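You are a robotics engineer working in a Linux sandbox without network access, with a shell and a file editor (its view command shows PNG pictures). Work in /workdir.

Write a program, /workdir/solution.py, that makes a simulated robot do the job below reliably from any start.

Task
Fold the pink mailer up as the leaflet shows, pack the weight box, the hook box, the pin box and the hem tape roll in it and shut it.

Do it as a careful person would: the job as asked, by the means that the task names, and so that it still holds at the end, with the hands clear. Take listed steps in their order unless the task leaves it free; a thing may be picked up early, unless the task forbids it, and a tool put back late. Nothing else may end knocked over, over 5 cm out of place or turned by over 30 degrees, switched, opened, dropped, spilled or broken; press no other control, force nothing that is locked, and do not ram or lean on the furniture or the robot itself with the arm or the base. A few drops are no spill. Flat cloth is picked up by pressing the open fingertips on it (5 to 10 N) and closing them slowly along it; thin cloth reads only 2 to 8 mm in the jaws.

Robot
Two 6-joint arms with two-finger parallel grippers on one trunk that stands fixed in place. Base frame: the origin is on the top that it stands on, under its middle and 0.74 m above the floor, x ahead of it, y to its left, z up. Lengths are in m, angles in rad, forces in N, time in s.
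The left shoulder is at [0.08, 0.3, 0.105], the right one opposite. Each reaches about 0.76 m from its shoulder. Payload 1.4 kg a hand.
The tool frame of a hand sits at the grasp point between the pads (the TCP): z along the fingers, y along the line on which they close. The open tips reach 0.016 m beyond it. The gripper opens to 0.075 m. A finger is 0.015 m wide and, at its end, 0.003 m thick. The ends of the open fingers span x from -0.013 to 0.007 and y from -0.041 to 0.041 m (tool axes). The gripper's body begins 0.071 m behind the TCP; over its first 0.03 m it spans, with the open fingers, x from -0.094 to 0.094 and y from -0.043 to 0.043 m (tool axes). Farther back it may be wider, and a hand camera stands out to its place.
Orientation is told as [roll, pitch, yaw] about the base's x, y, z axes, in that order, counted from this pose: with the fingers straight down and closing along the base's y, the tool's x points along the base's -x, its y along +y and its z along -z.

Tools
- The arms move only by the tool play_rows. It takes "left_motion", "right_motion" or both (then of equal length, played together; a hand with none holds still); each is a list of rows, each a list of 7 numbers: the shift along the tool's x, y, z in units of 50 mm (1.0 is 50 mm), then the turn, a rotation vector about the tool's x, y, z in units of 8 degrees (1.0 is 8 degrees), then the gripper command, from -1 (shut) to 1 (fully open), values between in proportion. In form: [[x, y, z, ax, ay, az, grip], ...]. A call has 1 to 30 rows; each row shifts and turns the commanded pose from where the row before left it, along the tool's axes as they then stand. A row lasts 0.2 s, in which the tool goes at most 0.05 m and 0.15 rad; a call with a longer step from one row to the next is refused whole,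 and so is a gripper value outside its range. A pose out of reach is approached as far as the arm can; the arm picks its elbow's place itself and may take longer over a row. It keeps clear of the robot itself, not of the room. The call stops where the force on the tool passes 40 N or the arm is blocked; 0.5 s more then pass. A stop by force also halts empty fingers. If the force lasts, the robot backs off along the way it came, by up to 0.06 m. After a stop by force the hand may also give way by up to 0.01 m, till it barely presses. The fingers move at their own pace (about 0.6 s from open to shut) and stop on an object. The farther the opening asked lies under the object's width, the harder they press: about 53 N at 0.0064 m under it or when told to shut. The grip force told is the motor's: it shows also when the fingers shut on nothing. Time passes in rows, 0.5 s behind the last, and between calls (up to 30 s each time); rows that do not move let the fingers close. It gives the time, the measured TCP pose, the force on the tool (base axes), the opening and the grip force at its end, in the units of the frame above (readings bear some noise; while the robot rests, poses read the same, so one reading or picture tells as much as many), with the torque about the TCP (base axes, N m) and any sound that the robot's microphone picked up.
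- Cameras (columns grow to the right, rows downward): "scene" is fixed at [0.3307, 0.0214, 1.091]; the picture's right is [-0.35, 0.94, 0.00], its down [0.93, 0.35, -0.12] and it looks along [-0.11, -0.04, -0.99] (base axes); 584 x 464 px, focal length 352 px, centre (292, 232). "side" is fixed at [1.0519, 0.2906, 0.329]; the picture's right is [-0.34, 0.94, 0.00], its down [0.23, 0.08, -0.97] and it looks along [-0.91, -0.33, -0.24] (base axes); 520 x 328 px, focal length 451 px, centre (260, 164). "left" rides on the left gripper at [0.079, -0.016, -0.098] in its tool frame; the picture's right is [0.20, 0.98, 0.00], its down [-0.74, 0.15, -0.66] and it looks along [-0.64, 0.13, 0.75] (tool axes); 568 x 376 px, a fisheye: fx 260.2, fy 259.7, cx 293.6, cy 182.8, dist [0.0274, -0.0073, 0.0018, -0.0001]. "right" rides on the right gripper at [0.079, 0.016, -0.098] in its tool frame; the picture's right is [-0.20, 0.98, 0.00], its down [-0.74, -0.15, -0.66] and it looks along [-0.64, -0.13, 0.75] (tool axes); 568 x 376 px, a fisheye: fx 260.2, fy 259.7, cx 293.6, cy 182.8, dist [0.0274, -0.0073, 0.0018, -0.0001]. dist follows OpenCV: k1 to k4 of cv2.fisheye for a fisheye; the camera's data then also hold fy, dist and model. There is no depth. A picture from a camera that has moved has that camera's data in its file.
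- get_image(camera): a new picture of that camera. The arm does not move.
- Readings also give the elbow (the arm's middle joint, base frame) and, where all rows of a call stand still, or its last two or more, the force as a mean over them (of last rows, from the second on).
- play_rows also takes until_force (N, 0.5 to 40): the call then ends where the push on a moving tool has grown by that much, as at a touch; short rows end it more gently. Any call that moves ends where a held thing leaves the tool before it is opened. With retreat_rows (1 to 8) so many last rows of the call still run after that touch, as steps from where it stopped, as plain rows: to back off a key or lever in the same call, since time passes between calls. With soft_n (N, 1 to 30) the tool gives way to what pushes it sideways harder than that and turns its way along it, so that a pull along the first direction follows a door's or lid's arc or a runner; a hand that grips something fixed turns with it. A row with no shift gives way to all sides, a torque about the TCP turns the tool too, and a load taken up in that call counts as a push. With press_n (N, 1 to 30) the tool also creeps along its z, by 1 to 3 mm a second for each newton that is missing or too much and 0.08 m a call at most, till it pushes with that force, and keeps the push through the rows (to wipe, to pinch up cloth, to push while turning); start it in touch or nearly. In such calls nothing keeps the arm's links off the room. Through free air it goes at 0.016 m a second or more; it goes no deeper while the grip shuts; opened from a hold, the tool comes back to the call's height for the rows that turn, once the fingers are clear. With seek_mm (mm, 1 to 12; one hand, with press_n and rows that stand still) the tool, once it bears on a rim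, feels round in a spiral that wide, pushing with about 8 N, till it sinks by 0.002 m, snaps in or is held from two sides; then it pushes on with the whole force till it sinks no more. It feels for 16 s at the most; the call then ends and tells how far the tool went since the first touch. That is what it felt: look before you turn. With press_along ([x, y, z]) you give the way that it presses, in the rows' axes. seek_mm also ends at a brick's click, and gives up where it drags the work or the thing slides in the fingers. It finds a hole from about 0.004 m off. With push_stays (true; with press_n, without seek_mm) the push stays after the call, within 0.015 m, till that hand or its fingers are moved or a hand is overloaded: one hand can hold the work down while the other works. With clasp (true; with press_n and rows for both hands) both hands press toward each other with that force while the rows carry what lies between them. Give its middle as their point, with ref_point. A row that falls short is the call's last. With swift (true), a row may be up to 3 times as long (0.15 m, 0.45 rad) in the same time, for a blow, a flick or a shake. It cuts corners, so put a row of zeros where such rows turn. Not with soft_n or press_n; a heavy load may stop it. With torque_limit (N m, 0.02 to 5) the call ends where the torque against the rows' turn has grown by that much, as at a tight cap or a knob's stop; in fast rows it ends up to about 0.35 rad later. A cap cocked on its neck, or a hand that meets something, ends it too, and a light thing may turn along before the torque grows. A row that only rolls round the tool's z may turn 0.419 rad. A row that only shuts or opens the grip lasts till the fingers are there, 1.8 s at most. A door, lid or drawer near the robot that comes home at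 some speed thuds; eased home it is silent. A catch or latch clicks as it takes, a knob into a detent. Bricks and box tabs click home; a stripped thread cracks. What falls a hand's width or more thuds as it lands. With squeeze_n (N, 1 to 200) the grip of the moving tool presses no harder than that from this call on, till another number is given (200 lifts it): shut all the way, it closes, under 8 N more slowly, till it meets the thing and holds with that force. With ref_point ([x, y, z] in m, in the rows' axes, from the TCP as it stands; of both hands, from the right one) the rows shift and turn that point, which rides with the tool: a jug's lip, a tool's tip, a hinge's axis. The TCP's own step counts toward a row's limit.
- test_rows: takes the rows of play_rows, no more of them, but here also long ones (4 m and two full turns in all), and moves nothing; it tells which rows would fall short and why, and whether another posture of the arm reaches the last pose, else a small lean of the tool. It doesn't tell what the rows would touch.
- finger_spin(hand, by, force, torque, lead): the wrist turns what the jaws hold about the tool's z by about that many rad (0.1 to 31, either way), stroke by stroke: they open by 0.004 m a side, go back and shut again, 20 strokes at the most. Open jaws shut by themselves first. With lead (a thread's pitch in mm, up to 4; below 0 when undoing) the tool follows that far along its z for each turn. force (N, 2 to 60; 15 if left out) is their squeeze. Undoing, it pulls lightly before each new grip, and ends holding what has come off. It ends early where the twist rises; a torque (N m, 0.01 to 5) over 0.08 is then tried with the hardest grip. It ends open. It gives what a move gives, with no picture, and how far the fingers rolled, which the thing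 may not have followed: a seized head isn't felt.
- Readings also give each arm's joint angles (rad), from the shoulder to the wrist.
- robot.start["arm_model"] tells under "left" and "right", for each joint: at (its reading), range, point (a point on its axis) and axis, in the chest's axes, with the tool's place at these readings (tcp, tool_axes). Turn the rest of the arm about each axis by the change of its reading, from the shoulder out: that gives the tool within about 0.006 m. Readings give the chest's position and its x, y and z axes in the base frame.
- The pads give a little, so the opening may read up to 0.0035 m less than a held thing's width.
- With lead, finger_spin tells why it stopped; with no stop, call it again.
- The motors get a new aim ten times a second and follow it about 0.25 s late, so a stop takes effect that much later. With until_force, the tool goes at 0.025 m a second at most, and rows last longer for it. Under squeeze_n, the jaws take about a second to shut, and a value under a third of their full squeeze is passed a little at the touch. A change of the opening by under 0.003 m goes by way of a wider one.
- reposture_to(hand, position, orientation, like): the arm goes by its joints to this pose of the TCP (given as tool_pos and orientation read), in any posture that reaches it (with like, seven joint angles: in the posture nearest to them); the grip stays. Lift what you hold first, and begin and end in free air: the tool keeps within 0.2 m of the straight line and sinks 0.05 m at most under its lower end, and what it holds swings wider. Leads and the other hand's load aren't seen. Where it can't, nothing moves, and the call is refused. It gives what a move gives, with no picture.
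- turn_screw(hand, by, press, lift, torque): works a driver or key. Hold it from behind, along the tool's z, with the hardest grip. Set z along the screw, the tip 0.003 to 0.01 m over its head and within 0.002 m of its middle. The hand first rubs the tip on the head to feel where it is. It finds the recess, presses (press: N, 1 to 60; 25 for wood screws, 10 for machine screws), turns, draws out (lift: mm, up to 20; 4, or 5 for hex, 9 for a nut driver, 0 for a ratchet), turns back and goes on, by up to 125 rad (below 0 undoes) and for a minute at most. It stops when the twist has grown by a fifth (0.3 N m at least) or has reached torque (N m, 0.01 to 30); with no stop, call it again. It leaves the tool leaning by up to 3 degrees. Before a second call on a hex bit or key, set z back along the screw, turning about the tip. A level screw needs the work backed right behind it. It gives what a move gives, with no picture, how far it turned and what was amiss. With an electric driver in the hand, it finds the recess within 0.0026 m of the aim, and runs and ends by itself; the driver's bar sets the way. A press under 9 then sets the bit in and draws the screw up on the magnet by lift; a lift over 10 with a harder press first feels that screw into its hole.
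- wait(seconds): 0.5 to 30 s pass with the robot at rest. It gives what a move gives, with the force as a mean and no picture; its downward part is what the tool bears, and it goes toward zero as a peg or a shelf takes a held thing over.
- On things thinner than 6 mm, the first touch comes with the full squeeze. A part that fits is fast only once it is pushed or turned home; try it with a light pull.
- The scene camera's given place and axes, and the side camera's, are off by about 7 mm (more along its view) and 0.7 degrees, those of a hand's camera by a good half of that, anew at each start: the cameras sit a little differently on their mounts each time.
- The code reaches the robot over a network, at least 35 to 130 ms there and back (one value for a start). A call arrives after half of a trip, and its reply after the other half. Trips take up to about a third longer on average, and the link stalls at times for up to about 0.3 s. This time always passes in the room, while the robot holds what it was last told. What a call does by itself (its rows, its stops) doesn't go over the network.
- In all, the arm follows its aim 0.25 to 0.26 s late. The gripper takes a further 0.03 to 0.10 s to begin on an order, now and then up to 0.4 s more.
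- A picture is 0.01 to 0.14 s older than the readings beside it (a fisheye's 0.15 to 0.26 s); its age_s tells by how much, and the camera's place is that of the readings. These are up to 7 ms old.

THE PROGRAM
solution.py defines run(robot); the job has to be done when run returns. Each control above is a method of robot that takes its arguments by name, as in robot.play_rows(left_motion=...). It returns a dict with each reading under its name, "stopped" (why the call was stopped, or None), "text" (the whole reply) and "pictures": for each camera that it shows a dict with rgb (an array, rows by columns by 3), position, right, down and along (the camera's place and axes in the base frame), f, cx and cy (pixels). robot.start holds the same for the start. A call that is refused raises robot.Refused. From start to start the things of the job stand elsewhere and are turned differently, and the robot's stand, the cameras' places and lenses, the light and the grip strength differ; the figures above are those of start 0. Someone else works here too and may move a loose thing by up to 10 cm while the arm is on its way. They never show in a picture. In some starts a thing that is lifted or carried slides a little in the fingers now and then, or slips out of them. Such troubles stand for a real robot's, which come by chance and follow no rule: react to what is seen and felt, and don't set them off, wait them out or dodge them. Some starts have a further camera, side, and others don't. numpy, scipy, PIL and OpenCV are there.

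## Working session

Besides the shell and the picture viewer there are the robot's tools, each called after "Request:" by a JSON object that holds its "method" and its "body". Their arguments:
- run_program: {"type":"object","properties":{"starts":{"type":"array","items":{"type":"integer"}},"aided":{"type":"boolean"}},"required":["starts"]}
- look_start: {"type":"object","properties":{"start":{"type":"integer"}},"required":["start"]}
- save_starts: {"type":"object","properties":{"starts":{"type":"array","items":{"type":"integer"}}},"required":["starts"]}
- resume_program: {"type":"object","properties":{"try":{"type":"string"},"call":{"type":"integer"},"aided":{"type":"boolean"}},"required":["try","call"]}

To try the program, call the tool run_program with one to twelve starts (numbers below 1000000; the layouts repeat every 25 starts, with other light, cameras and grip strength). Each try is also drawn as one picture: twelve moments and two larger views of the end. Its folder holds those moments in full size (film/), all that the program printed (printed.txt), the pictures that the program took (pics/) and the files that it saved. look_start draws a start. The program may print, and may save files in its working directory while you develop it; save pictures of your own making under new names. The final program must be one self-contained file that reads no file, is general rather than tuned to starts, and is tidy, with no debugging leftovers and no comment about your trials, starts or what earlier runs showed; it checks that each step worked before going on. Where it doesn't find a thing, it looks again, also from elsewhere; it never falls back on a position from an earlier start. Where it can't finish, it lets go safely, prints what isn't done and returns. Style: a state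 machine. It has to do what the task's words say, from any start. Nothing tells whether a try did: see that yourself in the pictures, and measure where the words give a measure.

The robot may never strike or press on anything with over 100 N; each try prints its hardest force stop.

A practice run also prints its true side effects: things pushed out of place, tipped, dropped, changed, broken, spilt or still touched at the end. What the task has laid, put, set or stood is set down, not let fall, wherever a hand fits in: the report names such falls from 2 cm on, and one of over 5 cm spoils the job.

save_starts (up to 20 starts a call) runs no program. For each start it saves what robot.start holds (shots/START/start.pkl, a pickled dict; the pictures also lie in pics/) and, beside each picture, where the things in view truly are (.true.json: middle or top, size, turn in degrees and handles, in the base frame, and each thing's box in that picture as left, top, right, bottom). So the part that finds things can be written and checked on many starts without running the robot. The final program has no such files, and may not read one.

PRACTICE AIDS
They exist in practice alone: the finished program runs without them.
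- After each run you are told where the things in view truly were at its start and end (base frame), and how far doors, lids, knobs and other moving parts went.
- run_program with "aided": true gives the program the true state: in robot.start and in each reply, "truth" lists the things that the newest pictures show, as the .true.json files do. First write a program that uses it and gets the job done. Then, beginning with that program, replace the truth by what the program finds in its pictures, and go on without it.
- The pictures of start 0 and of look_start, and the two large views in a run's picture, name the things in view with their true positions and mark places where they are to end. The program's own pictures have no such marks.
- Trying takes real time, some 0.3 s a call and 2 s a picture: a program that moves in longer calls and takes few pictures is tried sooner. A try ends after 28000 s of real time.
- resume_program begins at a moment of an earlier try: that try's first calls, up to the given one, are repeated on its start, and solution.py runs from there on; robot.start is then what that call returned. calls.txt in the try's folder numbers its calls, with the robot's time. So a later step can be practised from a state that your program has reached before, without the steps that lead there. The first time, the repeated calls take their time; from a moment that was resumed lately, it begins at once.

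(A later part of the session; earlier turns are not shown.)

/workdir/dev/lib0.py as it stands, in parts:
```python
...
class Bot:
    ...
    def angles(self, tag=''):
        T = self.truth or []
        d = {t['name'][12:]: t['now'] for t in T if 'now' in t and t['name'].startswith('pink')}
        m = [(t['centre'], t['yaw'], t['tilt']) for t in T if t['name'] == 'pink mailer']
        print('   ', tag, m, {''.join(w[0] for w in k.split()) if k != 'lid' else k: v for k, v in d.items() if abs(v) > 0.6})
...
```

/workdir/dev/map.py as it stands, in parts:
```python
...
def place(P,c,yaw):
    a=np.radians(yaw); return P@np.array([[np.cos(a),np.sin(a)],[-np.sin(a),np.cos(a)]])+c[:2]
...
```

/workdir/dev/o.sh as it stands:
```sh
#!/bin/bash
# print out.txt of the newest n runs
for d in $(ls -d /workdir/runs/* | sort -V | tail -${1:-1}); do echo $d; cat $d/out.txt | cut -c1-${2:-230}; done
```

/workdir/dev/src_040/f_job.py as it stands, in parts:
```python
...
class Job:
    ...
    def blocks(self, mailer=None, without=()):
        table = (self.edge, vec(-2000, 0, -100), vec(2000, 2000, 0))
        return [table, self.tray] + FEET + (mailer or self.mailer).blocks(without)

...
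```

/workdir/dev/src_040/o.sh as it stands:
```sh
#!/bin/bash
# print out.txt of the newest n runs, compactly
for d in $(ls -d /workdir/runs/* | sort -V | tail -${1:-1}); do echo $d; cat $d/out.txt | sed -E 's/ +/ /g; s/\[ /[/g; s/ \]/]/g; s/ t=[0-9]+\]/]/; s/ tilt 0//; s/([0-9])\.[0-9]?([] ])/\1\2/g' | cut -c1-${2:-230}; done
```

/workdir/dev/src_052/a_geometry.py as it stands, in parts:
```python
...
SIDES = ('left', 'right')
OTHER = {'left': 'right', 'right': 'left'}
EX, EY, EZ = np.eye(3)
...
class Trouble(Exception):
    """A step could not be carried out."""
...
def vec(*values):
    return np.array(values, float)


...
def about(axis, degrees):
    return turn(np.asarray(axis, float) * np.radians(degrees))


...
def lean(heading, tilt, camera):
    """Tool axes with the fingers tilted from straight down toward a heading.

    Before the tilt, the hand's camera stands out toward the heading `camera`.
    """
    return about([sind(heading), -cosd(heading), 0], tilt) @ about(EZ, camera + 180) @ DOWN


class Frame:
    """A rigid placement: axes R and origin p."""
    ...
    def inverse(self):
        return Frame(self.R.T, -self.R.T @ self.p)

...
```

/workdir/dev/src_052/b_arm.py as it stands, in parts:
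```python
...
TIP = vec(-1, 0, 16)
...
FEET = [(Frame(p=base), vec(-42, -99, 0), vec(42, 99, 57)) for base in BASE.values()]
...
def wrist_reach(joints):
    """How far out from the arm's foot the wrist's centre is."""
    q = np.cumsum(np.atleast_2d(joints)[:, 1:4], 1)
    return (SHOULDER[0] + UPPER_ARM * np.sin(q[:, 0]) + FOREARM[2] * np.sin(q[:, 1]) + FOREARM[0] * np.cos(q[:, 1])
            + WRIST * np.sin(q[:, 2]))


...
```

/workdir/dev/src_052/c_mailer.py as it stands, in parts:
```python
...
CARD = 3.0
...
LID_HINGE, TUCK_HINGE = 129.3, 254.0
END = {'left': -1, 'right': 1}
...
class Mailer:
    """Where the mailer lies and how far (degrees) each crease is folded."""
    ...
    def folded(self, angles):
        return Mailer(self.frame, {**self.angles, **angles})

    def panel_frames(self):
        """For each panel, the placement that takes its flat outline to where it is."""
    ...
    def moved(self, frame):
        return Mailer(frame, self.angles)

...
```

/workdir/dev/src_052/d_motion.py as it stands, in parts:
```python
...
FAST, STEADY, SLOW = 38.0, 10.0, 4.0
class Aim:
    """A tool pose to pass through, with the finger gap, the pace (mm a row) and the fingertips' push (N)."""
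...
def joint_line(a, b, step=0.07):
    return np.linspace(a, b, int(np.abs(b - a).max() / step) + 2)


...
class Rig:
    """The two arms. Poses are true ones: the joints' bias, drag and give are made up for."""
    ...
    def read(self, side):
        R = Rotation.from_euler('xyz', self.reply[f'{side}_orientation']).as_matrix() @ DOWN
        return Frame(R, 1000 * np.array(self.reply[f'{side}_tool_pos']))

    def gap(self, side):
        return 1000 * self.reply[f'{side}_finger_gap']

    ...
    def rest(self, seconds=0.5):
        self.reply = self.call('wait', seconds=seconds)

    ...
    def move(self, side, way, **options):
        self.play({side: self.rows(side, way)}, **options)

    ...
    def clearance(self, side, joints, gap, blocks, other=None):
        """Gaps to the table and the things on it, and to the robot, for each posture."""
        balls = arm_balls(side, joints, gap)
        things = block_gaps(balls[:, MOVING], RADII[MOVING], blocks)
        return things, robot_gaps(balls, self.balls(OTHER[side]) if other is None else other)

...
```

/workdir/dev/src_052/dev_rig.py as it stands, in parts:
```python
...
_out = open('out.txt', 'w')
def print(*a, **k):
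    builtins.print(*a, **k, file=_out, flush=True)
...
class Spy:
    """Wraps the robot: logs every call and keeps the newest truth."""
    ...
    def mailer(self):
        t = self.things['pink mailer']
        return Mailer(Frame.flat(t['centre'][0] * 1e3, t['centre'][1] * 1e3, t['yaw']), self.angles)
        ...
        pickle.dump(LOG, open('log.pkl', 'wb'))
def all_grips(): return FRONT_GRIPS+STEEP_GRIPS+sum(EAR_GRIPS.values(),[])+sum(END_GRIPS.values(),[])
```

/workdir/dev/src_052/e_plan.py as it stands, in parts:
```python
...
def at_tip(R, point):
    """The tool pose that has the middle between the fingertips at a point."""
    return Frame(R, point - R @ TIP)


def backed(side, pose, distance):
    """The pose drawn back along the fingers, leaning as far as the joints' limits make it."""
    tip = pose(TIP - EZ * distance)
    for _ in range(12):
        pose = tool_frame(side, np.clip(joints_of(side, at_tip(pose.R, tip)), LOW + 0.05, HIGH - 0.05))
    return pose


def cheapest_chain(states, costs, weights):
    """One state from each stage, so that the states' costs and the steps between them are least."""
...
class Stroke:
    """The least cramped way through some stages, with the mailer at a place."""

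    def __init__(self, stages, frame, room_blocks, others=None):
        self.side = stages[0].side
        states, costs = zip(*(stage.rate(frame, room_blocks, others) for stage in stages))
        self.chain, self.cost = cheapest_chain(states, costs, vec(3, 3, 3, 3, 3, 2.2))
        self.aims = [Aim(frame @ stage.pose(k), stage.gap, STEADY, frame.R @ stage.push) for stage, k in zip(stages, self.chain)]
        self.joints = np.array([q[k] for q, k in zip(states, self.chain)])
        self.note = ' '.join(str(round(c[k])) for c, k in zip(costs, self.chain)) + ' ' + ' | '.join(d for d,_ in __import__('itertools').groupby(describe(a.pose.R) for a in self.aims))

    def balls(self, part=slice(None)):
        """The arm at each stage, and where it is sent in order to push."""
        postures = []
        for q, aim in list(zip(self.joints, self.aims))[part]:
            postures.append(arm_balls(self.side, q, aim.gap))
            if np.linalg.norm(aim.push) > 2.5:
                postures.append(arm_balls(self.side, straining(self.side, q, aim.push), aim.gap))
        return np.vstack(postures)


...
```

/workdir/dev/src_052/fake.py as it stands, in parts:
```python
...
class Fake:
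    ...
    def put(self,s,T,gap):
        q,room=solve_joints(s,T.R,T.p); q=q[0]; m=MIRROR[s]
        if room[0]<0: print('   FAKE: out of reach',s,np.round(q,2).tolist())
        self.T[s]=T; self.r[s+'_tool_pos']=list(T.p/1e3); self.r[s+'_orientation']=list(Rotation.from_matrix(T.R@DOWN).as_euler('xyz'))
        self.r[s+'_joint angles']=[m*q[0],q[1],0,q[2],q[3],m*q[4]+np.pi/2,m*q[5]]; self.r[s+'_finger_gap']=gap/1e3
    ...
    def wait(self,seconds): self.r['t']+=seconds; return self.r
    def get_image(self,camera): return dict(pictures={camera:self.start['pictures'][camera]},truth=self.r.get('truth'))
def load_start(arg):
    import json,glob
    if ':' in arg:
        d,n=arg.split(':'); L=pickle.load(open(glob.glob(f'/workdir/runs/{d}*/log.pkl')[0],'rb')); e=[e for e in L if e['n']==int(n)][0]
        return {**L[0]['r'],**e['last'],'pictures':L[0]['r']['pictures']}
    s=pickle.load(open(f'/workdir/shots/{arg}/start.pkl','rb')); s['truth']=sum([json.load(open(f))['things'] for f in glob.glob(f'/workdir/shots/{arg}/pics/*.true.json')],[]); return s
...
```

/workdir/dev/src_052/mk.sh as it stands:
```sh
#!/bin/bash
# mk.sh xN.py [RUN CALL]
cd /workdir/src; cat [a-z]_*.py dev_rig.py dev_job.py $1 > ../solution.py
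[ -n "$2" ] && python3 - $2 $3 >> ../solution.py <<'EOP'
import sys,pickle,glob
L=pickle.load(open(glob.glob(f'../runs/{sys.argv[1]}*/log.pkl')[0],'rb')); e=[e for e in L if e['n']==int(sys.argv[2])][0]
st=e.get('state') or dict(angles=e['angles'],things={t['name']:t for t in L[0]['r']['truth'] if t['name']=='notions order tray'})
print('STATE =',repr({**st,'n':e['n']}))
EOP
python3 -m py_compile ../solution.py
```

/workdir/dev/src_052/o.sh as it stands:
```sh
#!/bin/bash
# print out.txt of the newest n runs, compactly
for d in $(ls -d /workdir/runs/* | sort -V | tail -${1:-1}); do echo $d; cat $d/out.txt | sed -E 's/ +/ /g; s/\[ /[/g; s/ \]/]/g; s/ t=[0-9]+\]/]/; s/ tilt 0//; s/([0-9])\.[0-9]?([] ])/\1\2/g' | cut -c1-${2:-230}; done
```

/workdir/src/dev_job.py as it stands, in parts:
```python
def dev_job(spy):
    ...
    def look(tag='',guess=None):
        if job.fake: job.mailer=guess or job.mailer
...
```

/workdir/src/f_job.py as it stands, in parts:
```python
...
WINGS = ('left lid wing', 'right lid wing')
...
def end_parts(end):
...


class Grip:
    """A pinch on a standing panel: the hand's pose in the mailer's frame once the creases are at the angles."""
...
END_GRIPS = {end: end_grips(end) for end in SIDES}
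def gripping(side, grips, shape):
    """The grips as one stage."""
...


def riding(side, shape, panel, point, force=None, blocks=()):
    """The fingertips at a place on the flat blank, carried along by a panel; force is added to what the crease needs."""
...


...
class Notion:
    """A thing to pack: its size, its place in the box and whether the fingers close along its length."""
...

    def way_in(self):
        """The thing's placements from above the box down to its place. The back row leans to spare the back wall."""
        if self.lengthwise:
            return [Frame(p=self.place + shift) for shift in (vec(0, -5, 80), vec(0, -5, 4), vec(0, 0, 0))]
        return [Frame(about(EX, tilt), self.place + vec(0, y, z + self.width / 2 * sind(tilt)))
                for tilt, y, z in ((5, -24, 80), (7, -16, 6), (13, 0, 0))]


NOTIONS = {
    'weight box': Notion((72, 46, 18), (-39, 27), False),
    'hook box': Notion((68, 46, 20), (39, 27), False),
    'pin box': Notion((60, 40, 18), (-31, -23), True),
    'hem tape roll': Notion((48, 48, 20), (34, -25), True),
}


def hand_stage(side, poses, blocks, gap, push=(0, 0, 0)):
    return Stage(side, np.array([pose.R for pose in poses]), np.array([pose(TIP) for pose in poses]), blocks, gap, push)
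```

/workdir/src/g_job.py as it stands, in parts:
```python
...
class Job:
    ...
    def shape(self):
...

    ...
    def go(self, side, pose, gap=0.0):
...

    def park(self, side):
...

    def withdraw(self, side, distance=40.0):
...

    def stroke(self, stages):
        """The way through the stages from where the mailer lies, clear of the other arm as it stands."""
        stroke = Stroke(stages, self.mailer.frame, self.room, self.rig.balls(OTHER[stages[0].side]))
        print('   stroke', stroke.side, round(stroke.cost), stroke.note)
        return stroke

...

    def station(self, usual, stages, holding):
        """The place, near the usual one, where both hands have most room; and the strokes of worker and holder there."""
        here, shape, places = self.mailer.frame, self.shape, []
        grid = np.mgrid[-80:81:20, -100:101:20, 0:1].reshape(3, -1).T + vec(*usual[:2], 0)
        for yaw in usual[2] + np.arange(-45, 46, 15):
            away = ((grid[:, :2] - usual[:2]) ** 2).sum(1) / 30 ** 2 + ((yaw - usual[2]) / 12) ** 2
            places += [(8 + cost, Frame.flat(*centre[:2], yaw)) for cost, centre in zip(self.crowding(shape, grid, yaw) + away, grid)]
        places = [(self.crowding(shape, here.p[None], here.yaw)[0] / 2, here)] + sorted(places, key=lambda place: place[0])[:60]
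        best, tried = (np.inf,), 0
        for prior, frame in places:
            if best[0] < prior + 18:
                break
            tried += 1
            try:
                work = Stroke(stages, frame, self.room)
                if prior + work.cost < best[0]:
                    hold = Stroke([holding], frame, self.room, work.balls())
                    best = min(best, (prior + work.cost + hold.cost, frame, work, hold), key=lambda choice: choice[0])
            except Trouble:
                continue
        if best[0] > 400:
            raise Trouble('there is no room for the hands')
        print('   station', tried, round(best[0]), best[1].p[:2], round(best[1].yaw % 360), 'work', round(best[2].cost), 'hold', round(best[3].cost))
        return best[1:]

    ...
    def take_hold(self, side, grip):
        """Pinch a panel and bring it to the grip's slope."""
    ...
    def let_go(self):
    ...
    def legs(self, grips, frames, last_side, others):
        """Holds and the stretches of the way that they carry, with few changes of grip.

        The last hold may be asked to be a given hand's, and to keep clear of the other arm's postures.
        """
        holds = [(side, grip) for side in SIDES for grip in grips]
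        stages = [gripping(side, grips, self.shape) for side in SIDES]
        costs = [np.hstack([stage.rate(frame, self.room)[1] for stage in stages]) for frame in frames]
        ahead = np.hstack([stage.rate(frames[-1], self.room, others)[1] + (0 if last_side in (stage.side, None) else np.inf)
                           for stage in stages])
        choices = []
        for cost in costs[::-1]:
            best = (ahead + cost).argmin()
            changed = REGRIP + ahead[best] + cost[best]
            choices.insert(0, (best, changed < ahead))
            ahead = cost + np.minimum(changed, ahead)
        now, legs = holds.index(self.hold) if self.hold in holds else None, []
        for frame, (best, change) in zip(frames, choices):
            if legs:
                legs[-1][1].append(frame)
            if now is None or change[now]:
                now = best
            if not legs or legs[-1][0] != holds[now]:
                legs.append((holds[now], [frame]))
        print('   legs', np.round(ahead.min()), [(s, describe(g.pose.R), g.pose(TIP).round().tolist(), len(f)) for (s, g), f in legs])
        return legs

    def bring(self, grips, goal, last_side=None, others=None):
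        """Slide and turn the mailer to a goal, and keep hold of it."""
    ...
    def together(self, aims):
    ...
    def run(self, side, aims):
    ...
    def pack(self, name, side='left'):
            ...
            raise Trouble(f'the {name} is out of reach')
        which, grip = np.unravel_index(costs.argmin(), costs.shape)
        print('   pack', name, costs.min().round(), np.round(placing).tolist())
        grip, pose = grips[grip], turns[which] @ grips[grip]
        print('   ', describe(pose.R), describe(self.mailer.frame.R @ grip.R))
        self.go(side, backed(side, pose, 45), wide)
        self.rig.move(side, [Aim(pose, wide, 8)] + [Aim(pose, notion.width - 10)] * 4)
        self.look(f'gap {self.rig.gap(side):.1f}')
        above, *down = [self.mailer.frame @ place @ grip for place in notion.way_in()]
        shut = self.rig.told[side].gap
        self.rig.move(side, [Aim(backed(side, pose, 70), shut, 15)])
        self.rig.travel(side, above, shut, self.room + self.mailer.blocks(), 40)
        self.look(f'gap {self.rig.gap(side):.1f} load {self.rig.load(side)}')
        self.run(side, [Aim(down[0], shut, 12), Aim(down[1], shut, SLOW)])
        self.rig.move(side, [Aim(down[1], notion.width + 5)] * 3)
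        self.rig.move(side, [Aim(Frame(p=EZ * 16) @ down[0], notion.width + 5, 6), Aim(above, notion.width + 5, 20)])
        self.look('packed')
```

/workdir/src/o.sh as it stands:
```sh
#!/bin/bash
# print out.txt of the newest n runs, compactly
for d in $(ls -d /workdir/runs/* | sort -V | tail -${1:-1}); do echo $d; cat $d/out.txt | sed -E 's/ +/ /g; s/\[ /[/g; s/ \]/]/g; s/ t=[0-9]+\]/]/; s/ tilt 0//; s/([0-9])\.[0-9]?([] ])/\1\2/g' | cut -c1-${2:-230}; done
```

Request:
{"method": "resume_program", "body": {"try": "052_start4", "call": 139, "aided": true}}

```text
start 4: the program ran to its end; ended at 465 s after 38 calls; force stops 0; side effects: none; picture: runs/053_start4/film.png
truly, at the start (base frame, m): pink mailer middle [0.233, 0.035, 0.002], turned 45.0 degrees; weight box middle [0.544, 0.328, 0.014], turned -137.0 degrees; pink mailer inside top [0.231, 0.038, 0.003], turned 45.0 degrees; hook box middle [0.465, 0.264, 0.015], turned -144.0 degrees; pin box middle [0.593, 0.267, 0.014], turned -139.0 degrees; hem tape roll middle [0.514, 0.202, 0.015], turned -141.0 degrees; pink mailer right inner wall middle [0.376, 0.178, 0.002], turned to 0.0 degrees (shut 90.0, open 0.0); notions order tray middle [0.529, 0.265, 0.005], turned -141.0 degrees; pink mailer right wall top middle [0.351, 0.153, 0.002], turned to 0.0 degrees (shut 90.0, open 0.0); pink mailer right back ear middle [0.253, 0.19, 0.002], turned to 0.0 degrees (shut 90.0, open 0.0); pink mailer right outer wall middle [0.326, 0.128, 0.002], turned to 0.0 degrees (shut 90.0, open 0.0); pink mailer right lid wing middle [0.176, 0.25, 0.002], turned to 0.0 degrees (shut 90.0, open 0.0); pink mailer right front ear middle [0.388, 0.055, 0.002], turned to -0.0 degrees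 (shut 90.0, open 0.0); pink mailer left front ear middle [0.213, -0.119, 0.002], turned to -0.0 degrees (shut 90.0, open 0.0); pink mailer front wall middle [0.301, -0.033, 0.002], turned to 0.0 degrees (shut 90.0, open 0.0); pink mailer back wall middle [0.165, 0.104, 0.002], turned to -0.0 degrees (shut 90.0, open 0.0)
truly, at the end (base frame, m): pink mailer middle [0.248, 0.034, 0.002], turned -59.0 degrees; weight box middle [0.244, 0.082, 0.012], turned 121.0 degrees; pink mailer inside top [0.252, 0.036, 0.003], turned -59.0 degrees; hook box middle [0.292, 0.018, 0.013], turned 120.0 degrees; pin box middle [0.212, 0.051, 0.02], turned -59.0 degrees; hem tape roll middle [0.25, -0.003, 0.013], turned -59.0 degrees; pink mailer left lid wing middle [0.268, 0.175, 0.125], turned to -0.5 degrees (shut 90.0, open 0.0); pink mailer tuck flap middle [0.355, 0.098, 0.208], turned to -1.0 degrees (shut 90.0, open 0.0); pink mailer lid middle [0.325, 0.08, 0.124], turned to -20.8 degrees (shut 90.0, open 0.0); pink mailer left back ear middle [0.23, 0.134, 0.034], turned to 89.6 degrees (shut 90.0, open 0.0); pink mailer left wall top middle [0.199, 0.115, 0.067], turned to 81.0 degrees (shut 90.0, open 0.0); notions order tray middle [0.528, 0.266, 0.005], turned -141.0 degrees; pink mailer left outer wall middle [0.198, 0.118, 0.034], turned to 89.6 degrees (shut 90.0, open 0.0); pink mailer left inner wall middle [0.201, 0.112, 0.036], turned to 98.3 degrees (shut 90.0, open 0.0); pink mailer right wall top middle [0.297, -0.048, 0.067], turned to 89.1 degrees (shut 90.0, open 0.0); pink mailer right front ear middle [0.265, -0.067, 0.035], turned to 89.5 degrees (shut 90.0, open 0.0)
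truly, parts that move: pink mailer right inner wall turns from 90 (shut) to 0 (open) degrees: 0 at the start, 0 to 109.8 on the way, 90.3 at the end; pink mailer right wall top turns from 90 (shut) to 0 (open) degrees: 0 at the start, 0 to 99.1 on the way, 89.1 at the end; pink mailer right back ear turns from 90 (shut) to 0 (open) degrees: 0 at the start, 0 to 93.5 on the way, 89.5 at the end; pink mailer right outer wall turns from 90 (shut) to 0 (open) degrees: 0 at the start, 0 to 90.4 on the way, 89.6 at the end; pink mailer right lid wing turns from 90 (shut) to 0 (open) degrees: 0 at the start, 0 to 0.3 on the way, 0.3 at the end; pink mailer right front ear turns from 90 (shut) to 0 (open) degrees: -0 at the start, -0 to 90.3 on the way, 89.5 at the end; pink mailer left front ear turns from 90 (shut) to 0 (open) degrees: -0 at the start, -0 to 90 on the way, 89.5 at the end; pink mailer front wall turns from 90 (shut) to 0 (open) degrees: 0 at the start, 0 to 86 on the way, 86 at the end
```

```bash
cd /workdir/src; ./o.sh 1 200
```

```text
/workdir/runs/053_start4
 [139] [248, 34, 2] -59 fw=86 lfe=90 lbe=90 low=90 lwt=81 liw=99 rfe=90 row=90 rwt=89 riw=90
 [140] let go [248, 34, 2] -59 lfe=90 lbe=90 low=90 lwt=81 liw=98 rfe=90 rbe=90 row=90 rwt=89 riw=90
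 pack weight box 1 [inf, inf, inf, inf, inf, inf, 1.0, 0.0, 0.0, inf]
 12>42 c-137 12>-59 c120
 [144] gap 45 [248, 34, 2] -59 rfe=90 row=90 rwt=89
 [147] gap 45 load [-0 -0 1] [248, 34, 2] -59 fw=86 bw=88 lid=-21 lfe=90 lbe=90 low=90 lwt=81 liw=98 rwt=89
 [150] packed [248, 34, 2] -59 fw=86 bw=88 lid=-21 lfe=90 lbe=90 low=90 lwt=81 liw=98 rwt=89
 [('weig', [-43.0, 21.0, 3], -180, 0), ('hook', [-86.0, 304.0, 5], -85, 0), ('pin ', [-23.0, 416.0, 5], -80, 0), ('hem ', [-7.0, 315.0, 5], -82, 0)]
 pack hook box 3 [inf, inf, inf, inf, inf, inf, 50.0, 3.0, inf, inf]
 12>35 c-144 12>-59 c120
 [152] gap 45 [248, 34, 2] -59 bw=88 lid=-21 lbe=90 rfe=90 row=90 rwt=89 riw=90
 [155] gap 45 load [0 -0 -3] [248, 34, 2] -59 fw=86 bw=88 lid=-21 lwt=81 rfe=90 rbe=90 row=90 rwt=89 riw=90
 [158] packed [248, 34, 2] -59 fw=86 bw=88 lid=-21 lwt=81 rfe=90 rbe=90 row=90 rwt=89 riw=90
 [('weig', [-43.0, 21.0, 3], -180, 0), ('hook', [36.0, 27.0, 3], -180, 0), ('pin ', [-23.0, 416.0, 5], -80, 0), ('hem ', [-7.0, 315.0, 5], -82, 0)]
 pack pin box 18 [inf, inf, inf, inf, inf, inf, 15.0, 6.0, 40.0, inf]
 24>-49 c131 24>31 c-149
 [161] gap 59 [248, 34, 2] -59 rfe=90 row=90 rwt=89 riw=90
 [164] gap 59 load [-0 0 0] [248, 34, 2] -59 fw=86 bw=88 lid=-21 lfe=90 lbe=90 low=90 lwt=81 liw=98 rfe=90 rwt=89
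 [167] packed [248, 34, 2] -59 fw=86 bw=88 lid=-21 lfe=90 lbe=90 low=90 lwt=81 liw=98 rfe=90 rwt=89
 [('weig', [-43.0, 21.0, 3], -180, 0), ('hook', [36.0, 27.0, 3], -180, 0), ('pin ', [-32.0, -22.0, 3], 0, 28), ('hem ', [-7.0, 315.0, 5], -82, 0)]
 pack hem tape roll 1 [inf, inf, inf, 104.0, inf, inf, 7.0, 1.0, 22.0, inf]
 12>-51 c129 12>31 c-149
 [169] gap 45 [248, 34, 2] -59 bw=88 lid=-21 rfe=90 row=90 rwt=89 riw=90
 [172] gap 45 load [0 -0 0] [248, 34, 2] -59 fw=86 bw=88 lid=-21 lwt=81 rfe=90 rbe=90 row=90 rwt=89 riw=90
 [175] packed [248, 34, 2] -59 fw=86 bw=88 lid=-21 lwt=81 rfe=90 rbe=90 row=90 rwt=89 riw=90
 [('weig', [-43.0, 21.0, 3], -180, 0), ('hook', [36.0, 29.0, 3], 179, 0), ('pin ', [-33.0, -22.0, 3], 0, 28), ('hem ', [33.0, -17.0, 3], 0, 0)]
```

```bash
cd /workdir/src
python3 - <<'E'
s=open('f_job.py').read()
a=s.index('    def way_in(self):'); b=s.index('def hand_stage')
s=s[:a]+'''    def way_in(self):
        """The thing's placements above the box and on its floor."""
        return [Frame(p=self.place + EZ * height) for height in (78, 0)]


NOTIONS = {
    'weight box': Notion((72, 46, 18), (-41, 2), False),
    'hook box': Notion((68, 46, 20), (41, 2), False),
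    'pin box': Notion((60, 40, 18), (-32, -26), True),
    'hem tape roll': Notion((48, 48, 20), (36, -27), True),
}


'''+s[b:]+'''

def sweep_stages(side, shape):
    """The open fingers go down in front of the first two boxes and push them to the back."""
    return [hand_stage(side, [at_tip(lean(90, tilt, -90), vec(0, y, z)) for tilt in (6, 12, 18, 24, 30)], shape.blocks(), 70)
            for y, z in ((-42, 90), (-40, 13), (1, 13), (-12, 13), (-25, 90))]


# ---------------------------------------------------------------- shutting, in the mailer's frame

def tuck_pinches(side, slants, places):
    """Hand poses on the flat blank that pinch the tuck flap, coming from its free edge or slanting in from the side."""
    flat = [np.column_stack([np.cross(closing, -EY), closing, -EY]) for closing in (EZ, -EZ)]
    return [at_tip(about(EZ, -END[side] * slant) @ R, vec(END[side] * x, TUCK_HINGE + y, CARD / 2))
            for slant in slants for R in flat for x, y in places]


def tuck_grips(side):
    upright = {'back wall': 89, 'lid': 0, 'tuck flap': 0}
    frame = Mailer(Frame(), upright).panel_frames()['tuck flap']
    return [Grip('tuck flap', upright, frame @ pose) for pose in tuck_pinches(side, (15, 30, 45, 60), [(0, 18), (25, 18)])]


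TUCK_GRIPS = {side: tuck_grips(side) for side in SIDES}


def wing_stages(shape, side, peak=153):
    """Stages that lead the fingertips round a lid wing's crease from behind, and let it spring back."""
    wing = f'{side} lid wing'

    def behind(angle, depth, force=None):
        return riding(side, shape.folded({wing: angle}), wing, vec(END[side] * 124, 203, depth), force)

    first = shape.angles[wing]
    pushes = [behind(angle, -4, 0) for angle in np.linspace(first + 10, peak, int((peak - first) / 22) + 1)]
    return [behind(first, -26)] + pushes + [behind(peak - 20, -8), behind(105, -9), behind(80, -30)]


TUCK_STOPS = [(0, 0), (0, 25), (2, 50), (4, 75), (6, 100), (20, 80), (34, 62), (46, 50)]


def tuck_stages(shape, side):
    """The lid's and the tuck flap's angles while a pinch creases the flap, then draws the lid and its wings down."""
    pinches, stages = tuck_pinches(side, (15, 30, 45, 60, 75), [(x, 26) for x in (0, 25, 50)]), []
    for lid, tuck in TUCK_STOPS:
        state = shape.folded({'lid': lid, 'tuck flap': tuck})
        frame = state.panel_frames()['tuck flap']
        stages.append(hand_stage(side, [frame @ pinch for pinch in pinches], state.blocks(['tuck flap']), 3.0, -EZ * 2))
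    return stages


SHUT_STOPS = [(46, 50), (46, 72), (46, 94), (48, 116), (58, 116), (66, 114), (73, 104)]


def shut_stages(shape, side):
    """One hand bears on the lid while the other bends the tuck flap in behind the front wall."""
    other, end = OTHER[side], END[side]
    states = [shape.folded({'lid': lid, 'tuck flap': tuck}) for lid, tuck in SHUT_STOPS]
    tucking = [riding(side, state, 'tuck flap', vec(end * 10, TUCK_HINGE + np.interp(lid, (58, 73), (42, 22)), -3), 0)
               for state, (lid, _) in zip(states, SHUT_STOPS)]
    lowering = [riding(other, state, 'lid', vec(-end * 15, LID_HINGE + 65, -2), 0) for state in states]
    return tucking, lowering
'''
open('f_job.py','w').write(s)
s=open('e_plan.py').read()
s=s.replace('''    """The least cramped way through some stages, with the mailer at a place."""

    def __init__(self, stages, frame, room_blocks, others=None):
''','''    """The least cramped way through some stages, with the mailer at a place; `alike` takes the same choice in each."""

    def __init__(self, stages, frame, room_blocks, others=None, alike=False):
''').replace('''        self.chain, self.cost = cheapest_chain(states, costs, vec(3, 3, 3, 3, 3, 2.2))
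''','''        if alike:
            self.chain, self.cost = [sum(costs).argmin()] * len(stages), sum(costs).min()
            if self.cost == np.inf:
                raise Trouble('a place is out of reach')
        else:
            self.chain, self.cost = cheapest_chain(states, costs, vec(3, 3, 3, 3, 3, 2.2))
''')
open('e_plan.py','w').write(s)
s=open('dev_rig.py').read()
s=s.replace("+sum(END_GRIPS.values(),[])","+sum(END_GRIPS.values(),[])+sum(TUCK_GRIPS.values(),[])")
open('dev_rig.py','w').write(s)
s=open('fake.py').read()
s=s.replace("return dict(pictures={camera:self.start['pictures'][camera]},truth=self.r.get('truth'))","return dict(pictures={camera:self.start['pictures'].get(camera)},truth=self.r.get('truth'))").replace("if room[0]<0:","if room[0]<-1e-3:")
open('fake.py','w').write(s)
E
cat > t.py <<'E'
import sys,itertools
for f in sorted(__import__('glob').glob('[a-z]_*.py')): exec(open(f).read())
from multiprocessing import Pool
box={k:90 for s in SIDES for k in end_parts(s)}; box.update({'front wall':87,'back wall':89,'lid':0})
S=Mailer(Frame(),box); SW=S.folded(dict.fromkeys(WINGS,88))
room=[(Frame(),vec(-2000,-2000,-100),vec(2000,2000,0))]+FEET
W={'right':wing_stages(S,'right'),'left':wing_stages(S.folded({'right lid wing':88}),'left')}
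H={'left':gripping('left',TUCK_GRIPS['left'],S),'right':gripping('right',TUCK_GRIPS['right'],S.folded({'right lid wing':88}))}
T={s:tuck_stages(SW,s) for s in SIDES}; SH={s:shut_stages(SW,s) for s in SIDES}
def c(f):
    try: return f()
    except Trouble: return None
def one(p):
    F=Frame.flat(*p); out=[]
    for s in ('right','left'):
        w=c(lambda:Stroke(W[s],F,room)); h=w and c(lambda:Stroke([H[OTHER[s]]],F,room,w.balls()))
        out+= [w.cost if w else 999,h.cost if h else 999]
    for s in ('right','left'):
        t=c(lambda:Stroke(T[s],F,room,None,True)); a=c(lambda:Stroke(SH[s][0],F,room)); b=a and c(lambda:Stroke(SH[s][1],F,room,a.balls()))
        out+=[x.cost if x else 999 for x in (t,a,b)]
    return p,np.minimum(999,np.round(out)).astype(int).tolist()
if __name__=='__main__':
    P=list(itertools.product((230,270,310),(-40,0,40,80),(255,270,285,300,315)))
    R=Pool(8).map(one,P)
    R.sort(key=lambda r:sum(r[1][:4])+min(sum(r[1][4:7]),sum(r[1][7:])))
    for r in R[:25]: print(*r)
E
nproc; time OMP_NUM_THREADS=1 python3 t.py
```

```text
2
(310, 80, 285) [5, 0, 7, 0, 10, 3, 0, 999, 3, 2]
(310, -40, 270) [5, 0, 7, 0, 105, 3, 1, 12, 3, 1]
(310, 40, 270) [7, 0, 6, 0, 12, 3, 1, 105, 3, 1]
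(270, 80, 285) [7, 0, 8, 0, 12, 4, 0, 999, 4, 1]
(310, 80, 270) [7, 0, 11, 0, 9, 3, 1, 999, 2, 1]
(310, 40, 255) [7, 2, 10, 0, 11, 3, 1, 999, 2, 0]
(310, -40, 285) [12, 0, 8, 1, 999, 2, 0, 11, 3, 1]
(270, 80, 270) [7, 0, 11, 0, 11, 5, 3, 999, 3, 0]
(230, 80, 270) [7, 0, 12, 0, 62, 7, 5, 999, 6, 0]
(310, 40, 285) [6, 0, 7, 0, 82, 2, 0, 999, 4, 1]
(310, -40, 255) [8, 0, 6, 0, 999, 3, 1, 82, 3, 0]
(270, 40, 285) [5, 0, 7, 0, 85, 4, 0, 999, 5, 3]
(270, -40, 255) [8, 0, 6, 0, 999, 5, 2, 85, 4, 0]
(270, 80, 255) [6, 3, 11, 0, 78, 6, 6, 999, 2, 0]
(230, 80, 300) [10, 0, 27, 0, 84, 4, 0, 999, 7, 7]
(270, 0, 255) [8, 0, 9, 0, 999, 5, 3, 107, 3, 0]
(270, 0, 285) [8, 0, 10, 0, 107, 3, 0, 999, 5, 3]
(310, 0, 255) [7, 1, 12, 0, 999, 3, 1, 108, 2, 0]
(310, 0, 285) [13, 0, 9, 0, 108, 2, 0, 999, 3, 1]
(270, 80, 300) [13, 0, 14, 7, 108, 3, 0, 999, 5, 1]
(310, 80, 255) [6, 145, 11, 0, 8, 3, 1, 999, 2, 0]
(230, 80, 255) [6, 1, 11, 0, 173, 8, 8, 999, 3, 0]
(270, 40, 270) [7, 0, 6, 0, 999, 5, 1, 999, 4, 0]
(310, 0, 270) [6, 0, 7, 0, 999, 3, 1, 999, 3, 1]
(270, 0, 270) [6, 0, 7, 0, 999, 5, 1, 999, 5, 0]
real	1m44.057s
user	2m45.463s
sys	0m37.717s
```

```bash
cd /workdir/src; sed -i 's/^TUCK_STOPS = .*/TUCK_STOPS = [(-5, 0), (-10, 25), (-14, 50), (-14, 75), (-14, 100), (8, 78), (26, 60), (42, 48)]/' f_job.py
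cat > t.py <<'E'
import sys,itertools
for f in sorted(__import__('glob').glob('[a-z]_*.py')): exec(open(f).read())
box={k:90 for s in SIDES for k in end_parts(s)}; box.update({'front wall':87,'back wall':89,'lid':0})
S=Mailer(Frame(),box); SW=S.folded(dict.fromkeys(WINGS,88))
room=[(Frame(),vec(-2000,-2000,-100),vec(2000,2000,0))]+FEET
T={s:tuck_stages(SW,s) for s in SIDES}
def c(s,F):
    try: return min(999,round(Stroke(T[s],F,room,None,True).cost))
    except Trouble: return 999
for yaw in (255,270,285,300):
    print(yaw)
    for x in (230,260,290,320): print(x,' '.join('%3d/%3d'%tuple(c(s,Frame.flat(x,y,yaw)) for s in SIDES) for y in (-90,-60,-30,0,30,60,90)))
print(Stroke(T['right'],Frame.flat(260,60,285),room,None,True).note)
E
time OMP_NUM_THREADS=1 python3 t.py
```

```text
255
230   6/999   8/ 12   9/ 25 101/ 60 109/ 76 999/107 999/143
260   5/ 18   7/  3  76/  7 100/  8 999/ 20 999/ 61 999/ 83
290   5/999   6/  3   8/  0  78/  5 999/  5 999/  8 999/ 11
320  77/999  74/  2  10/  0 999/  0 999/  0 999/  2 999/  5
270
230  35/999  37/999  20/999  14/ 14 999/ 20 999/ 37 999/ 35
260   5/999   5/999   3/999   3/  3 999/  3 999/  5 999/  5
290   3/999   0/103   0/106   2/  2 106/  0 103/  0 999/  3
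320   5/999   3/101   2/  7   3/  3   7/  2 101/  3 999/  5
285
230 143/999 107/999  76/109  60/101  25/  9  12/  8 999/  6
260  83/999  61/999  20/999   8/100   7/ 76   3/  7  18/  5
290  11/999   8/999   5/999   5/ 78   0/  8   3/  6 999/  5
320   5/999   2/999   0/999   0/999   0/ 10   2/ 74 999/ 77
300
230 375/999 273/999 460/999 199/999  82/999  44/105  18/ 76
260 216/999 120/999 178/999 112/999  33/999   9/999  24/103
290  84/999  36/999  36/999  23/999   6/999   8/999   1/999
320  12/999   8/999   5/999   2/999   1/999   0/999   0/999
0 0 0 0 5 0 0 2 60>108 c-85 | 61>97 c-52 | 66>86 c-30 | 76>78 c-18 | 88>75 c-15 | 90>75 c-15
real	0m2.837s
user	0m2.727s
sys	0m0.076s
```

```bash
cd /workdir/src; python3 - <<'E'
s=open('g_job.py').read()
s=s.replace('''    def stroke(self, stages):
        """The way through the stages from where the mailer lies, clear of the other arm as it stands."""
        stroke = Stroke(stages, self.mailer.frame, self.room, self.rig.balls(OTHER[stages[0].side]))
''','''    def stroke(self, stages, alike=False):
        """The way through the stages from where the mailer lies, clear of the other arm as it stands."""
        stroke = Stroke(stages, self.mailer.frame, self.room, self.rig.balls(OTHER[stages[0].side]), alike)
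''')
s=s.replace("def station(self, usual, stages, holding):","def station(self, usual, stages, holding, alike=False):").replace("work = Stroke(stages, frame, self.room)\n                if prior","work = Stroke(stages, frame, self.room, None, alike)\n                if prior")
s=s.replace('''        above, *down = [self.mailer.frame @ place @ grip for place in notion.way_in()]''','''        above, down = [self.mailer.frame @ place @ grip for place in notion.way_in()]''')
a=s.index("        self.run(side, [Aim(down[0], shut, 12)")
s=s[:a]+'''        self.run(side, [Aim(Frame(p=EZ * 10) @ down, shut, 12), Aim(down, shut, SLOW)])
        self.rig.move(side, [Aim(down, notion.width + 6)] * 3 + [Aim(above, notion.width + 6, 14)])
        self.look('packed')

    def make_room(self, side='left'):
        first, *rest = self.stroke(sweep_stages(side, self.shape), True).aims
        self.go(side, first.pose, first.gap)
        self.run(side, rest)
        self.look('packed')

    # ---- shutting

    def move_to_finish(self):
        shape = self.shape.folded(dict.fromkeys(WINGS, 88))
        goal, *_ = self.station(vec(265, 0, 272), tuck_stages(shape, 'right'), gripping('left', END_GRIPS['left'], shape), True)
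        self.bring(END_GRIPS['left'], goal, 'left')

    def fold_wing(self, side):
        holder = OTHER[side]
        self.let_go()
        self.park(side)
        shape = self.shape.folded(TUCK_GRIPS[holder][0].angles)
        work = Stroke(wing_stages(shape, side), self.mailer.frame, self.room)
        hold = Stroke([gripping(holder, TUCK_GRIPS[holder], shape)], self.mailer.frame, self.room, work.balls())
        print('   hold', round(hold.cost), hold.note)
        self.take_hold(holder, TUCK_GRIPS[holder][hold.chain[0]])
        self.rig.move(holder, [Aim(self.rig.told[holder].pose, 0, push=-EZ * 5)])
        self.look('pressed')
        aims = self.stroke(wing_stages(self.shape, side)).aims
        self.go(side, aims[0].pose)
        self.run(side, aims[1:-3])
        self.rig.rest(4)
        self.run(side, aims[-3:])
        self.mailer = self.mailer.folded({f'{side} lid wing': 88})
        self.look('wing')

    def crease_tuck(self, side):
        self.let_go()
        self.park(OTHER[side])
        aims = self.stroke(tuck_stages(self.shape, side), True).aims
        first = self.shape.folded(dict(zip(('lid', 'tuck flap'), TUCK_STOPS[0]))).moved(self.mailer.frame)
        shift = (self.mailer.panel_frames()['tuck flap'] @ first.panel_frames()['tuck flap'].inverse())(aims[0].pose(TIP))
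        pose = at_tip(aims[0].pose.R, shift)
        self.go(side, backed(side, pose, 48), 40)
        self.rig.move(side, [Aim(pose, 40, 12)] + [Aim(pose, gap) for gap in (20, 10, 0, 0)])
        self.look(f'gap {self.rig.gap(side):.1f}')
        self.run(side, [Aim(aim.pose, 0, 8, aim.push) for aim in aims])
        self.mailer = self.mailer.folded(dict(zip(('lid', 'tuck flap'), TUCK_STOPS[-1])))
        self.look('creased')

    def shut(self, side):
        other = OTHER[side]
        tucking, lowering = shut_stages(self.shape, side)
        work = Stroke(tucking, self.mailer.frame, self.room)
        lower = Stroke(lowering, self.mailer.frame, self.room, np.vstack([work.balls(), self.rig.balls(side)]))
        print('   lower', round(lower.cost), lower.note, 'tuck', round(work.cost), work.note)
        normal = -self.mailer.panel_frames()['lid'].R[:, 2]
        self.go(other, Frame(p=normal * 22) @ lower.aims[0].pose)
        self.run(other, [Aim(lower.aims[0].pose, 0, 6)])
        pose = self.rig.told[side].pose
        self.rig.move(side, [Aim(pose, 0)] + [Aim(pose, 30)] * 3 + [Aim(backed(side, pose, 50), 30, 15)])
        self.look('let go')
        self.go(side, Frame(p=EZ * 22) @ work.aims[0].pose)
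        for a, b in zip(work.aims, lower.aims):
            self.together({side: Aim(a.pose, 0, 6, a.push), other: Aim(b.pose, 0, 6, b.push)})
        away = self.mailer.frame.R @ vec(0, -25, 20)
        self.together({side: Aim(Frame(p=away) @ a.pose, 0), other: b})
        self.mailer = self.mailer.folded({'lid': 73, 'tuck flap': 100})
        self.park(side)
        self.withdraw(other, 25)
        self.look('tucked')
        stages = [riding(other, self.shape.folded({'lid': lid}), 'lid', vec(0, LID_HINGE + 100, depth), force)
                  for lid, depth, force in ((self.mailer.angles['lid'], -20, None), (78, -2, 2), (84, -2, 2), (90, 0, 4))]
        aims = self.stroke(stages).aims
        self.go(other, aims[0].pose)
        self.run(other, [Aim(a.pose, 0, SLOW, a.push) for a in aims[1:]])
        self.rig.rest(6)
        self.withdraw(other, 40)
        self.mailer = self.mailer.folded({'lid': 90, 'tuck flap': 90})
        self.look('shut')
'''
s=s.replace("if not legs or legs[-1][0] != holds[now]:","if not legs or legs[-1][0] != holds[now]:")
open('g_job.py','w').write(s)
E
cat > x5.py <<'E'
def main(spy):
    job=dev_job(spy); job.look(); job.run=job.slow
    job.move_to_finish()
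    job.pack('weight box'); job.pack('hook box'); job.make_room(); job.pack('pin box'); job.pack('hem tape roll')
    job.fold_wing('right'); job.fold_wing('left')
    job.crease_tuck('right'); job.shut('right')
    job.park('left'); job.rig.rest(20); job.look('shut')
E
./mk.sh x5.py 052_start4 139; OMP_NUM_THREADS=1 python3 fake.py 052_start4:139
```

```text
   station 5 25 [265.  20.] 272 work 1 hold 15
   way 0
   legs 0.0 [('left', '15>90 c-90', [-94.0, -25.0, 32.0], 3)]
   pack weight box 1.0 [inf, inf, inf, inf, inf, 59.0, 0.0, 0.0, 0.0, inf]
    12>42 c-137 12>-88 c92
   pack hook box 3.0 [inf, inf, inf, inf, inf, inf, 35.0, 2.0, inf, inf]
    12>35 c-144 12>-88 c92
   stroke left 17 0 17 0 0 0 18>2 c-178
   pack pin box 19.0 [inf, inf, inf, inf, 63.0, inf, 16.0, 8.0, 24.0, inf]
    24>-49 c131 24>2 c-178
   pack hem tape roll 1.0 [inf, inf, inf, 55.0, inf, inf, 5.0, 1.0, 18.0, inf]
    12>-51 c129 12>2 c-178
   hold 0 0 45>-88 c92
   FAKE: out of reach left [-0.39, 0.33, 0.85, 1.54, 0.62, 1.04]
   FAKE: out of reach left [-0.36, 0.4, 0.77, 1.54, 0.69, 1.05]
   gap 0.0
   stroke right 8 0 2 0 0 0 0 0 1 0 0 0 60>92 c-129 | 60>92 c-88 | 60>92 c-46
   FAKE: out of reach left [-0.47, 0.21, 0.98, 1.54, 0.65, 0.93]
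   FAKE: out of reach left [-0.47, 0.22, 0.95, 1.54, 0.65, 0.93]
   FAKE: out of reach left [-0.44, 0.2, 0.98, 1.54, 0.59, 0.85]
   FAKE: out of reach left [-0.4, 0.19, 1.0, 1.54, 0.55, 0.79]
   FAKE: out of reach left [-0.37, 0.18, 1.02, 1.54, 0.5, 0.73]
   FAKE: out of reach left [-0.34, 0.17, 1.04, 1.54, 0.45, 0.67]
   FAKE: out of reach left [-0.31, 0.16, 1.06, 1.54, 0.41, 0.61]
   FAKE: out of reach left [-0.27, 0.15, 1.08, 1.54, 0.36, 0.55]
   FAKE: out of reach left [-0.24, 0.14, 1.1, 1.54, 0.32, 0.49]
   FAKE: out of reach left [-0.21, 0.13, 1.12, 1.54, 0.27, 0.43]
   FAKE: out of reach left [-0.17, 0.12, 1.14, 1.54, 0.23, 0.37]
   FAKE: out of reach left [-0.14, 0.11, 1.16, 1.54, 0.18, 0.32]
   FAKE: out of reach left [-0.11, 0.1, 1.18, 1.54, 0.14, 0.26]
   FAKE: out of reach left [-0.07, 0.09, 1.2, 1.54, 0.09, 0.2]
   FAKE: out of reach left [-0.04, 0.08, 1.22, 1.54, 0.05, 0.14]
   FAKE: out of reach left [-0.01, 0.07, 1.24, 1.54, -0.0, 0.08]
   FAKE: out of reach left [0.02, 0.06, 1.26, 1.54, -0.03, 0.03]
   hold 0 0 60>92 c-89
   gap 0.0
   stroke left 7 0 2 0 0 0 0 0 1 0 0 0 60>-87 c-88 | 60>-87 c-129 | 60>-72 c-131
   FAKE: out of reach left [0.31, 0.27, 1.7, 1.54, 0.78, -0.8]
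   FAKE: out of reach left [0.33, 0.29, 1.7, 1.54, 0.83, -0.84]
   FAKE: out of reach left [0.34, 0.3, 1.7, 1.54, 0.87, -0.89]
   FAKE: out of reach left [0.36, 0.31, 1.71, 1.54, 0.91, -0.93]
   FAKE: out of reach left [0.37, 0.32, 1.71, 1.54, 0.94, -0.96]
   stroke right 1 0 0 0 0 0 0 0 1 45>97 c-93 | 47>78 c-74 | 55>62 c-58 | 69>51 c-47 | 86>47 c-43 | 89>47 c-43
   lower 0 0 0 0 0 0 0 0 24>-118 c-111 tuck 5 1 0 0 0 1 1 2 48>38 c-101
TROUBLE no free way for the right arm ['shut', 'go', 'travel', 'travel_rows', 'route']
052_start4:139 robot time 556 cpu 11.3
```

```bash
cd /workdir/src; sed -i 's/room\[0\]<-1e-3/room[0]<-2e-2/' fake.py; cat > t.py <<'E'
import sys
sys.argv=['x']
src=open('fake.py').read().split("if __name__")[0]; exec(src)
old=Rig.route
def route(self,side,start,goal,gap,blocks,margin=18.0):
    try: return old(self,side,start,goal,gap,blocks,margin)
    except Trouble:
        q=joint_line(start,goal); print(start,goal,gap); print(*self.clearance(side,q,gap,blocks),wrist_reach(q),sep='\n'); raise
Rig.route=route
import io; _out=io.StringIO()
try: main(Spy(Fake(load_start('052_start4:139'))))
except Trouble: builtins.print(_out.getvalue()[-900:])
E
OMP_NUM_THREADS=1 python3 t.py
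```

```text
88 c92
   gap 0.0
   stroke right 8 0 2 0 0 0 0 0 1 0 0 0 60>92 c-129 | 60>92 c-88 | 60>92 c-46
   hold 0 0 60>92 c-89
   gap 0.0
   stroke left 7 0 2 0 0 0 0 0 1 0 0 0 60>-87 c-88 | 60>-87 c-129 | 60>-72 c-131
   stroke right 1 0 0 0 0 0 0 0 1 45>97 c-93 | 47>78 c-74 | 55>62 c-58 | 69>51 c-47 | 86>47 c-43 | 89>47 c-43
   lower 0 0 0 0 0 0 0 0 24>-118 c-111 tuck 5 1 0 0 0 1 1 2 48>38 c-101
[ 1.7 -0.3  3.  -1.1  0.9 -1.5] [ 1.4 -0.2  1.9  0.7  0.5  0. ] 30.0
[13.5 11.9 10.3  8.9  7.5  6.2  5.   3.9  2.9  2.1  1.3  0.8  0.4  0.1  0.1  0.2  0.5  1.1  1.9  2.9  2.1  0.  -1.3 -0.5  1.   3.2  7.2]
[20.6 15.5 11.4  8.5  6.8  6.4  7.2  8.9  5.7  2.6  0.5 -0.7 -0.9 -0.3  1.   2.9  5.4  8.1 11.2 14.5 17.9 21.3 24.8 28.3 31.8 35.3 38.7]
[180.2 187.8 195.  201.9 208.5 214.7 220.6 226.1 231.3 236.2 240.6 244.7 248.5 251.8 254.8 257.4 259.5 261.3 262.7 263.8 264.4 264.6 264.4 263.9 262.9 261.6 259.8]
```

```bash
cd /workdir/src; python3 - <<'E'
s=open('f_job.py').read()
s=s.replace('''        stages.append(hand_stage(side, [frame @ pinch for pinch in pinches], state.blocks(['tuck flap']), 3.0, -EZ * 2))
    return stages
''','''        stages.append(hand_stage(side, [frame @ pinch for pinch in pinches], state.blocks(['tuck flap']), 3.0, -EZ * 2))
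    for shift in (vec(0, 44, 0), vec(0, 44, -55)):
        stages.append(hand_stage(side, [frame @ Frame(p=shift) @ pinch for pinch in pinches], state.blocks(['tuck flap']), 26.0))
    return stages
''')
open('f_job.py','w').write(s)
s=open('g_job.py').read()
s=s.replace("for aim in aims])\n        self.mailer = self.mailer.folded(dict(zip(('lid', 'tuck flap'), TUCK_STOPS[-1])))\n        self.look('creased')","for aim in aims[:-2]])\n        self.mailer = self.mailer.folded(dict(zip(('lid', 'tuck flap'), TUCK_STOPS[-1])))\n        self.look('creased')\n        return aims[-2:]")
s=s.replace("def shut(self, side):","def shut(self, side, way_out):").replace("[Aim(pose, 30)] * 3 + [Aim(backed(side, pose, 50), 30, 15)])","[Aim(pose, 26)] * 3 + way_out)")
open('g_job.py','w').write(s)
E
sed -i "s/job.crease_tuck('right'); job.shut('right')/job.shut('right',job.crease_tuck('right'))/" x5.py
./mk.sh x5.py 052_start4 139; OMP_NUM_THREADS=1 python3 fake.py 052_start4:139
```

```text
   station 16 26 [305.   0.] 272 work 6 hold 10
   way 5
   legs 0.0 [('left', '15>90 c-90', [-94.0, -25.0, 32.0], 3)]
   pack weight box 1.0 [inf, inf, inf, inf, inf, 59.0, 0.0, 0.0, 1.0, inf]
    12>42 c-137 12>-88 c92
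   pack hook box 3.0 [inf, inf, inf, inf, inf, inf, 35.0, 2.0, inf, inf]
    12>35 c-144 12>-88 c92
   stroke left 17 0 17 0 0 0 18>2 c-178
   pack pin box 19.0 [inf, inf, inf, inf, inf, inf, 16.0, 8.0, 25.0, inf]
    24>-49 c131 24>2 c-178
   pack hem tape roll 2.0 [inf, inf, inf, inf, inf, inf, 5.0, 1.0, 20.0, inf]
    12>-51 c129 12>2 c-178
   hold 0 0 45>-88 c92
   FAKE: out of reach left [-0.34, 0.64, 0.42, 1.52, 0.7, 1.08]
   gap 0.0
   stroke right 5 0 1 0 0 0 0 0 1 0 0 0 60>92 c68 | 60>92 c115 | 60>92 c68
   hold 0 0 60>92 c-89
   gap 0.0
   stroke left 7 0 2 0 0 0 0 0 1 0 0 0 60>-87 c-88 | 60>-87 c-129 | 60>-87 c-88
   stroke right 6 2 0 0 0 0 0 0 2 2 0 45>97 c-93 | 47>78 c-74 | 55>62 c-58 | 69>51 c-47 | 86>47 c-43 | 89>47 c-43
   lower 1 0 0 0 0 0 0 0 24>-118 c-111 tuck 3 0 0 0 0 0 1 1 48>20 c-82
   stroke left 1 0 0 0 0 12>-27 c-135
052_start4:139 robot time 629 cpu 9.9
```

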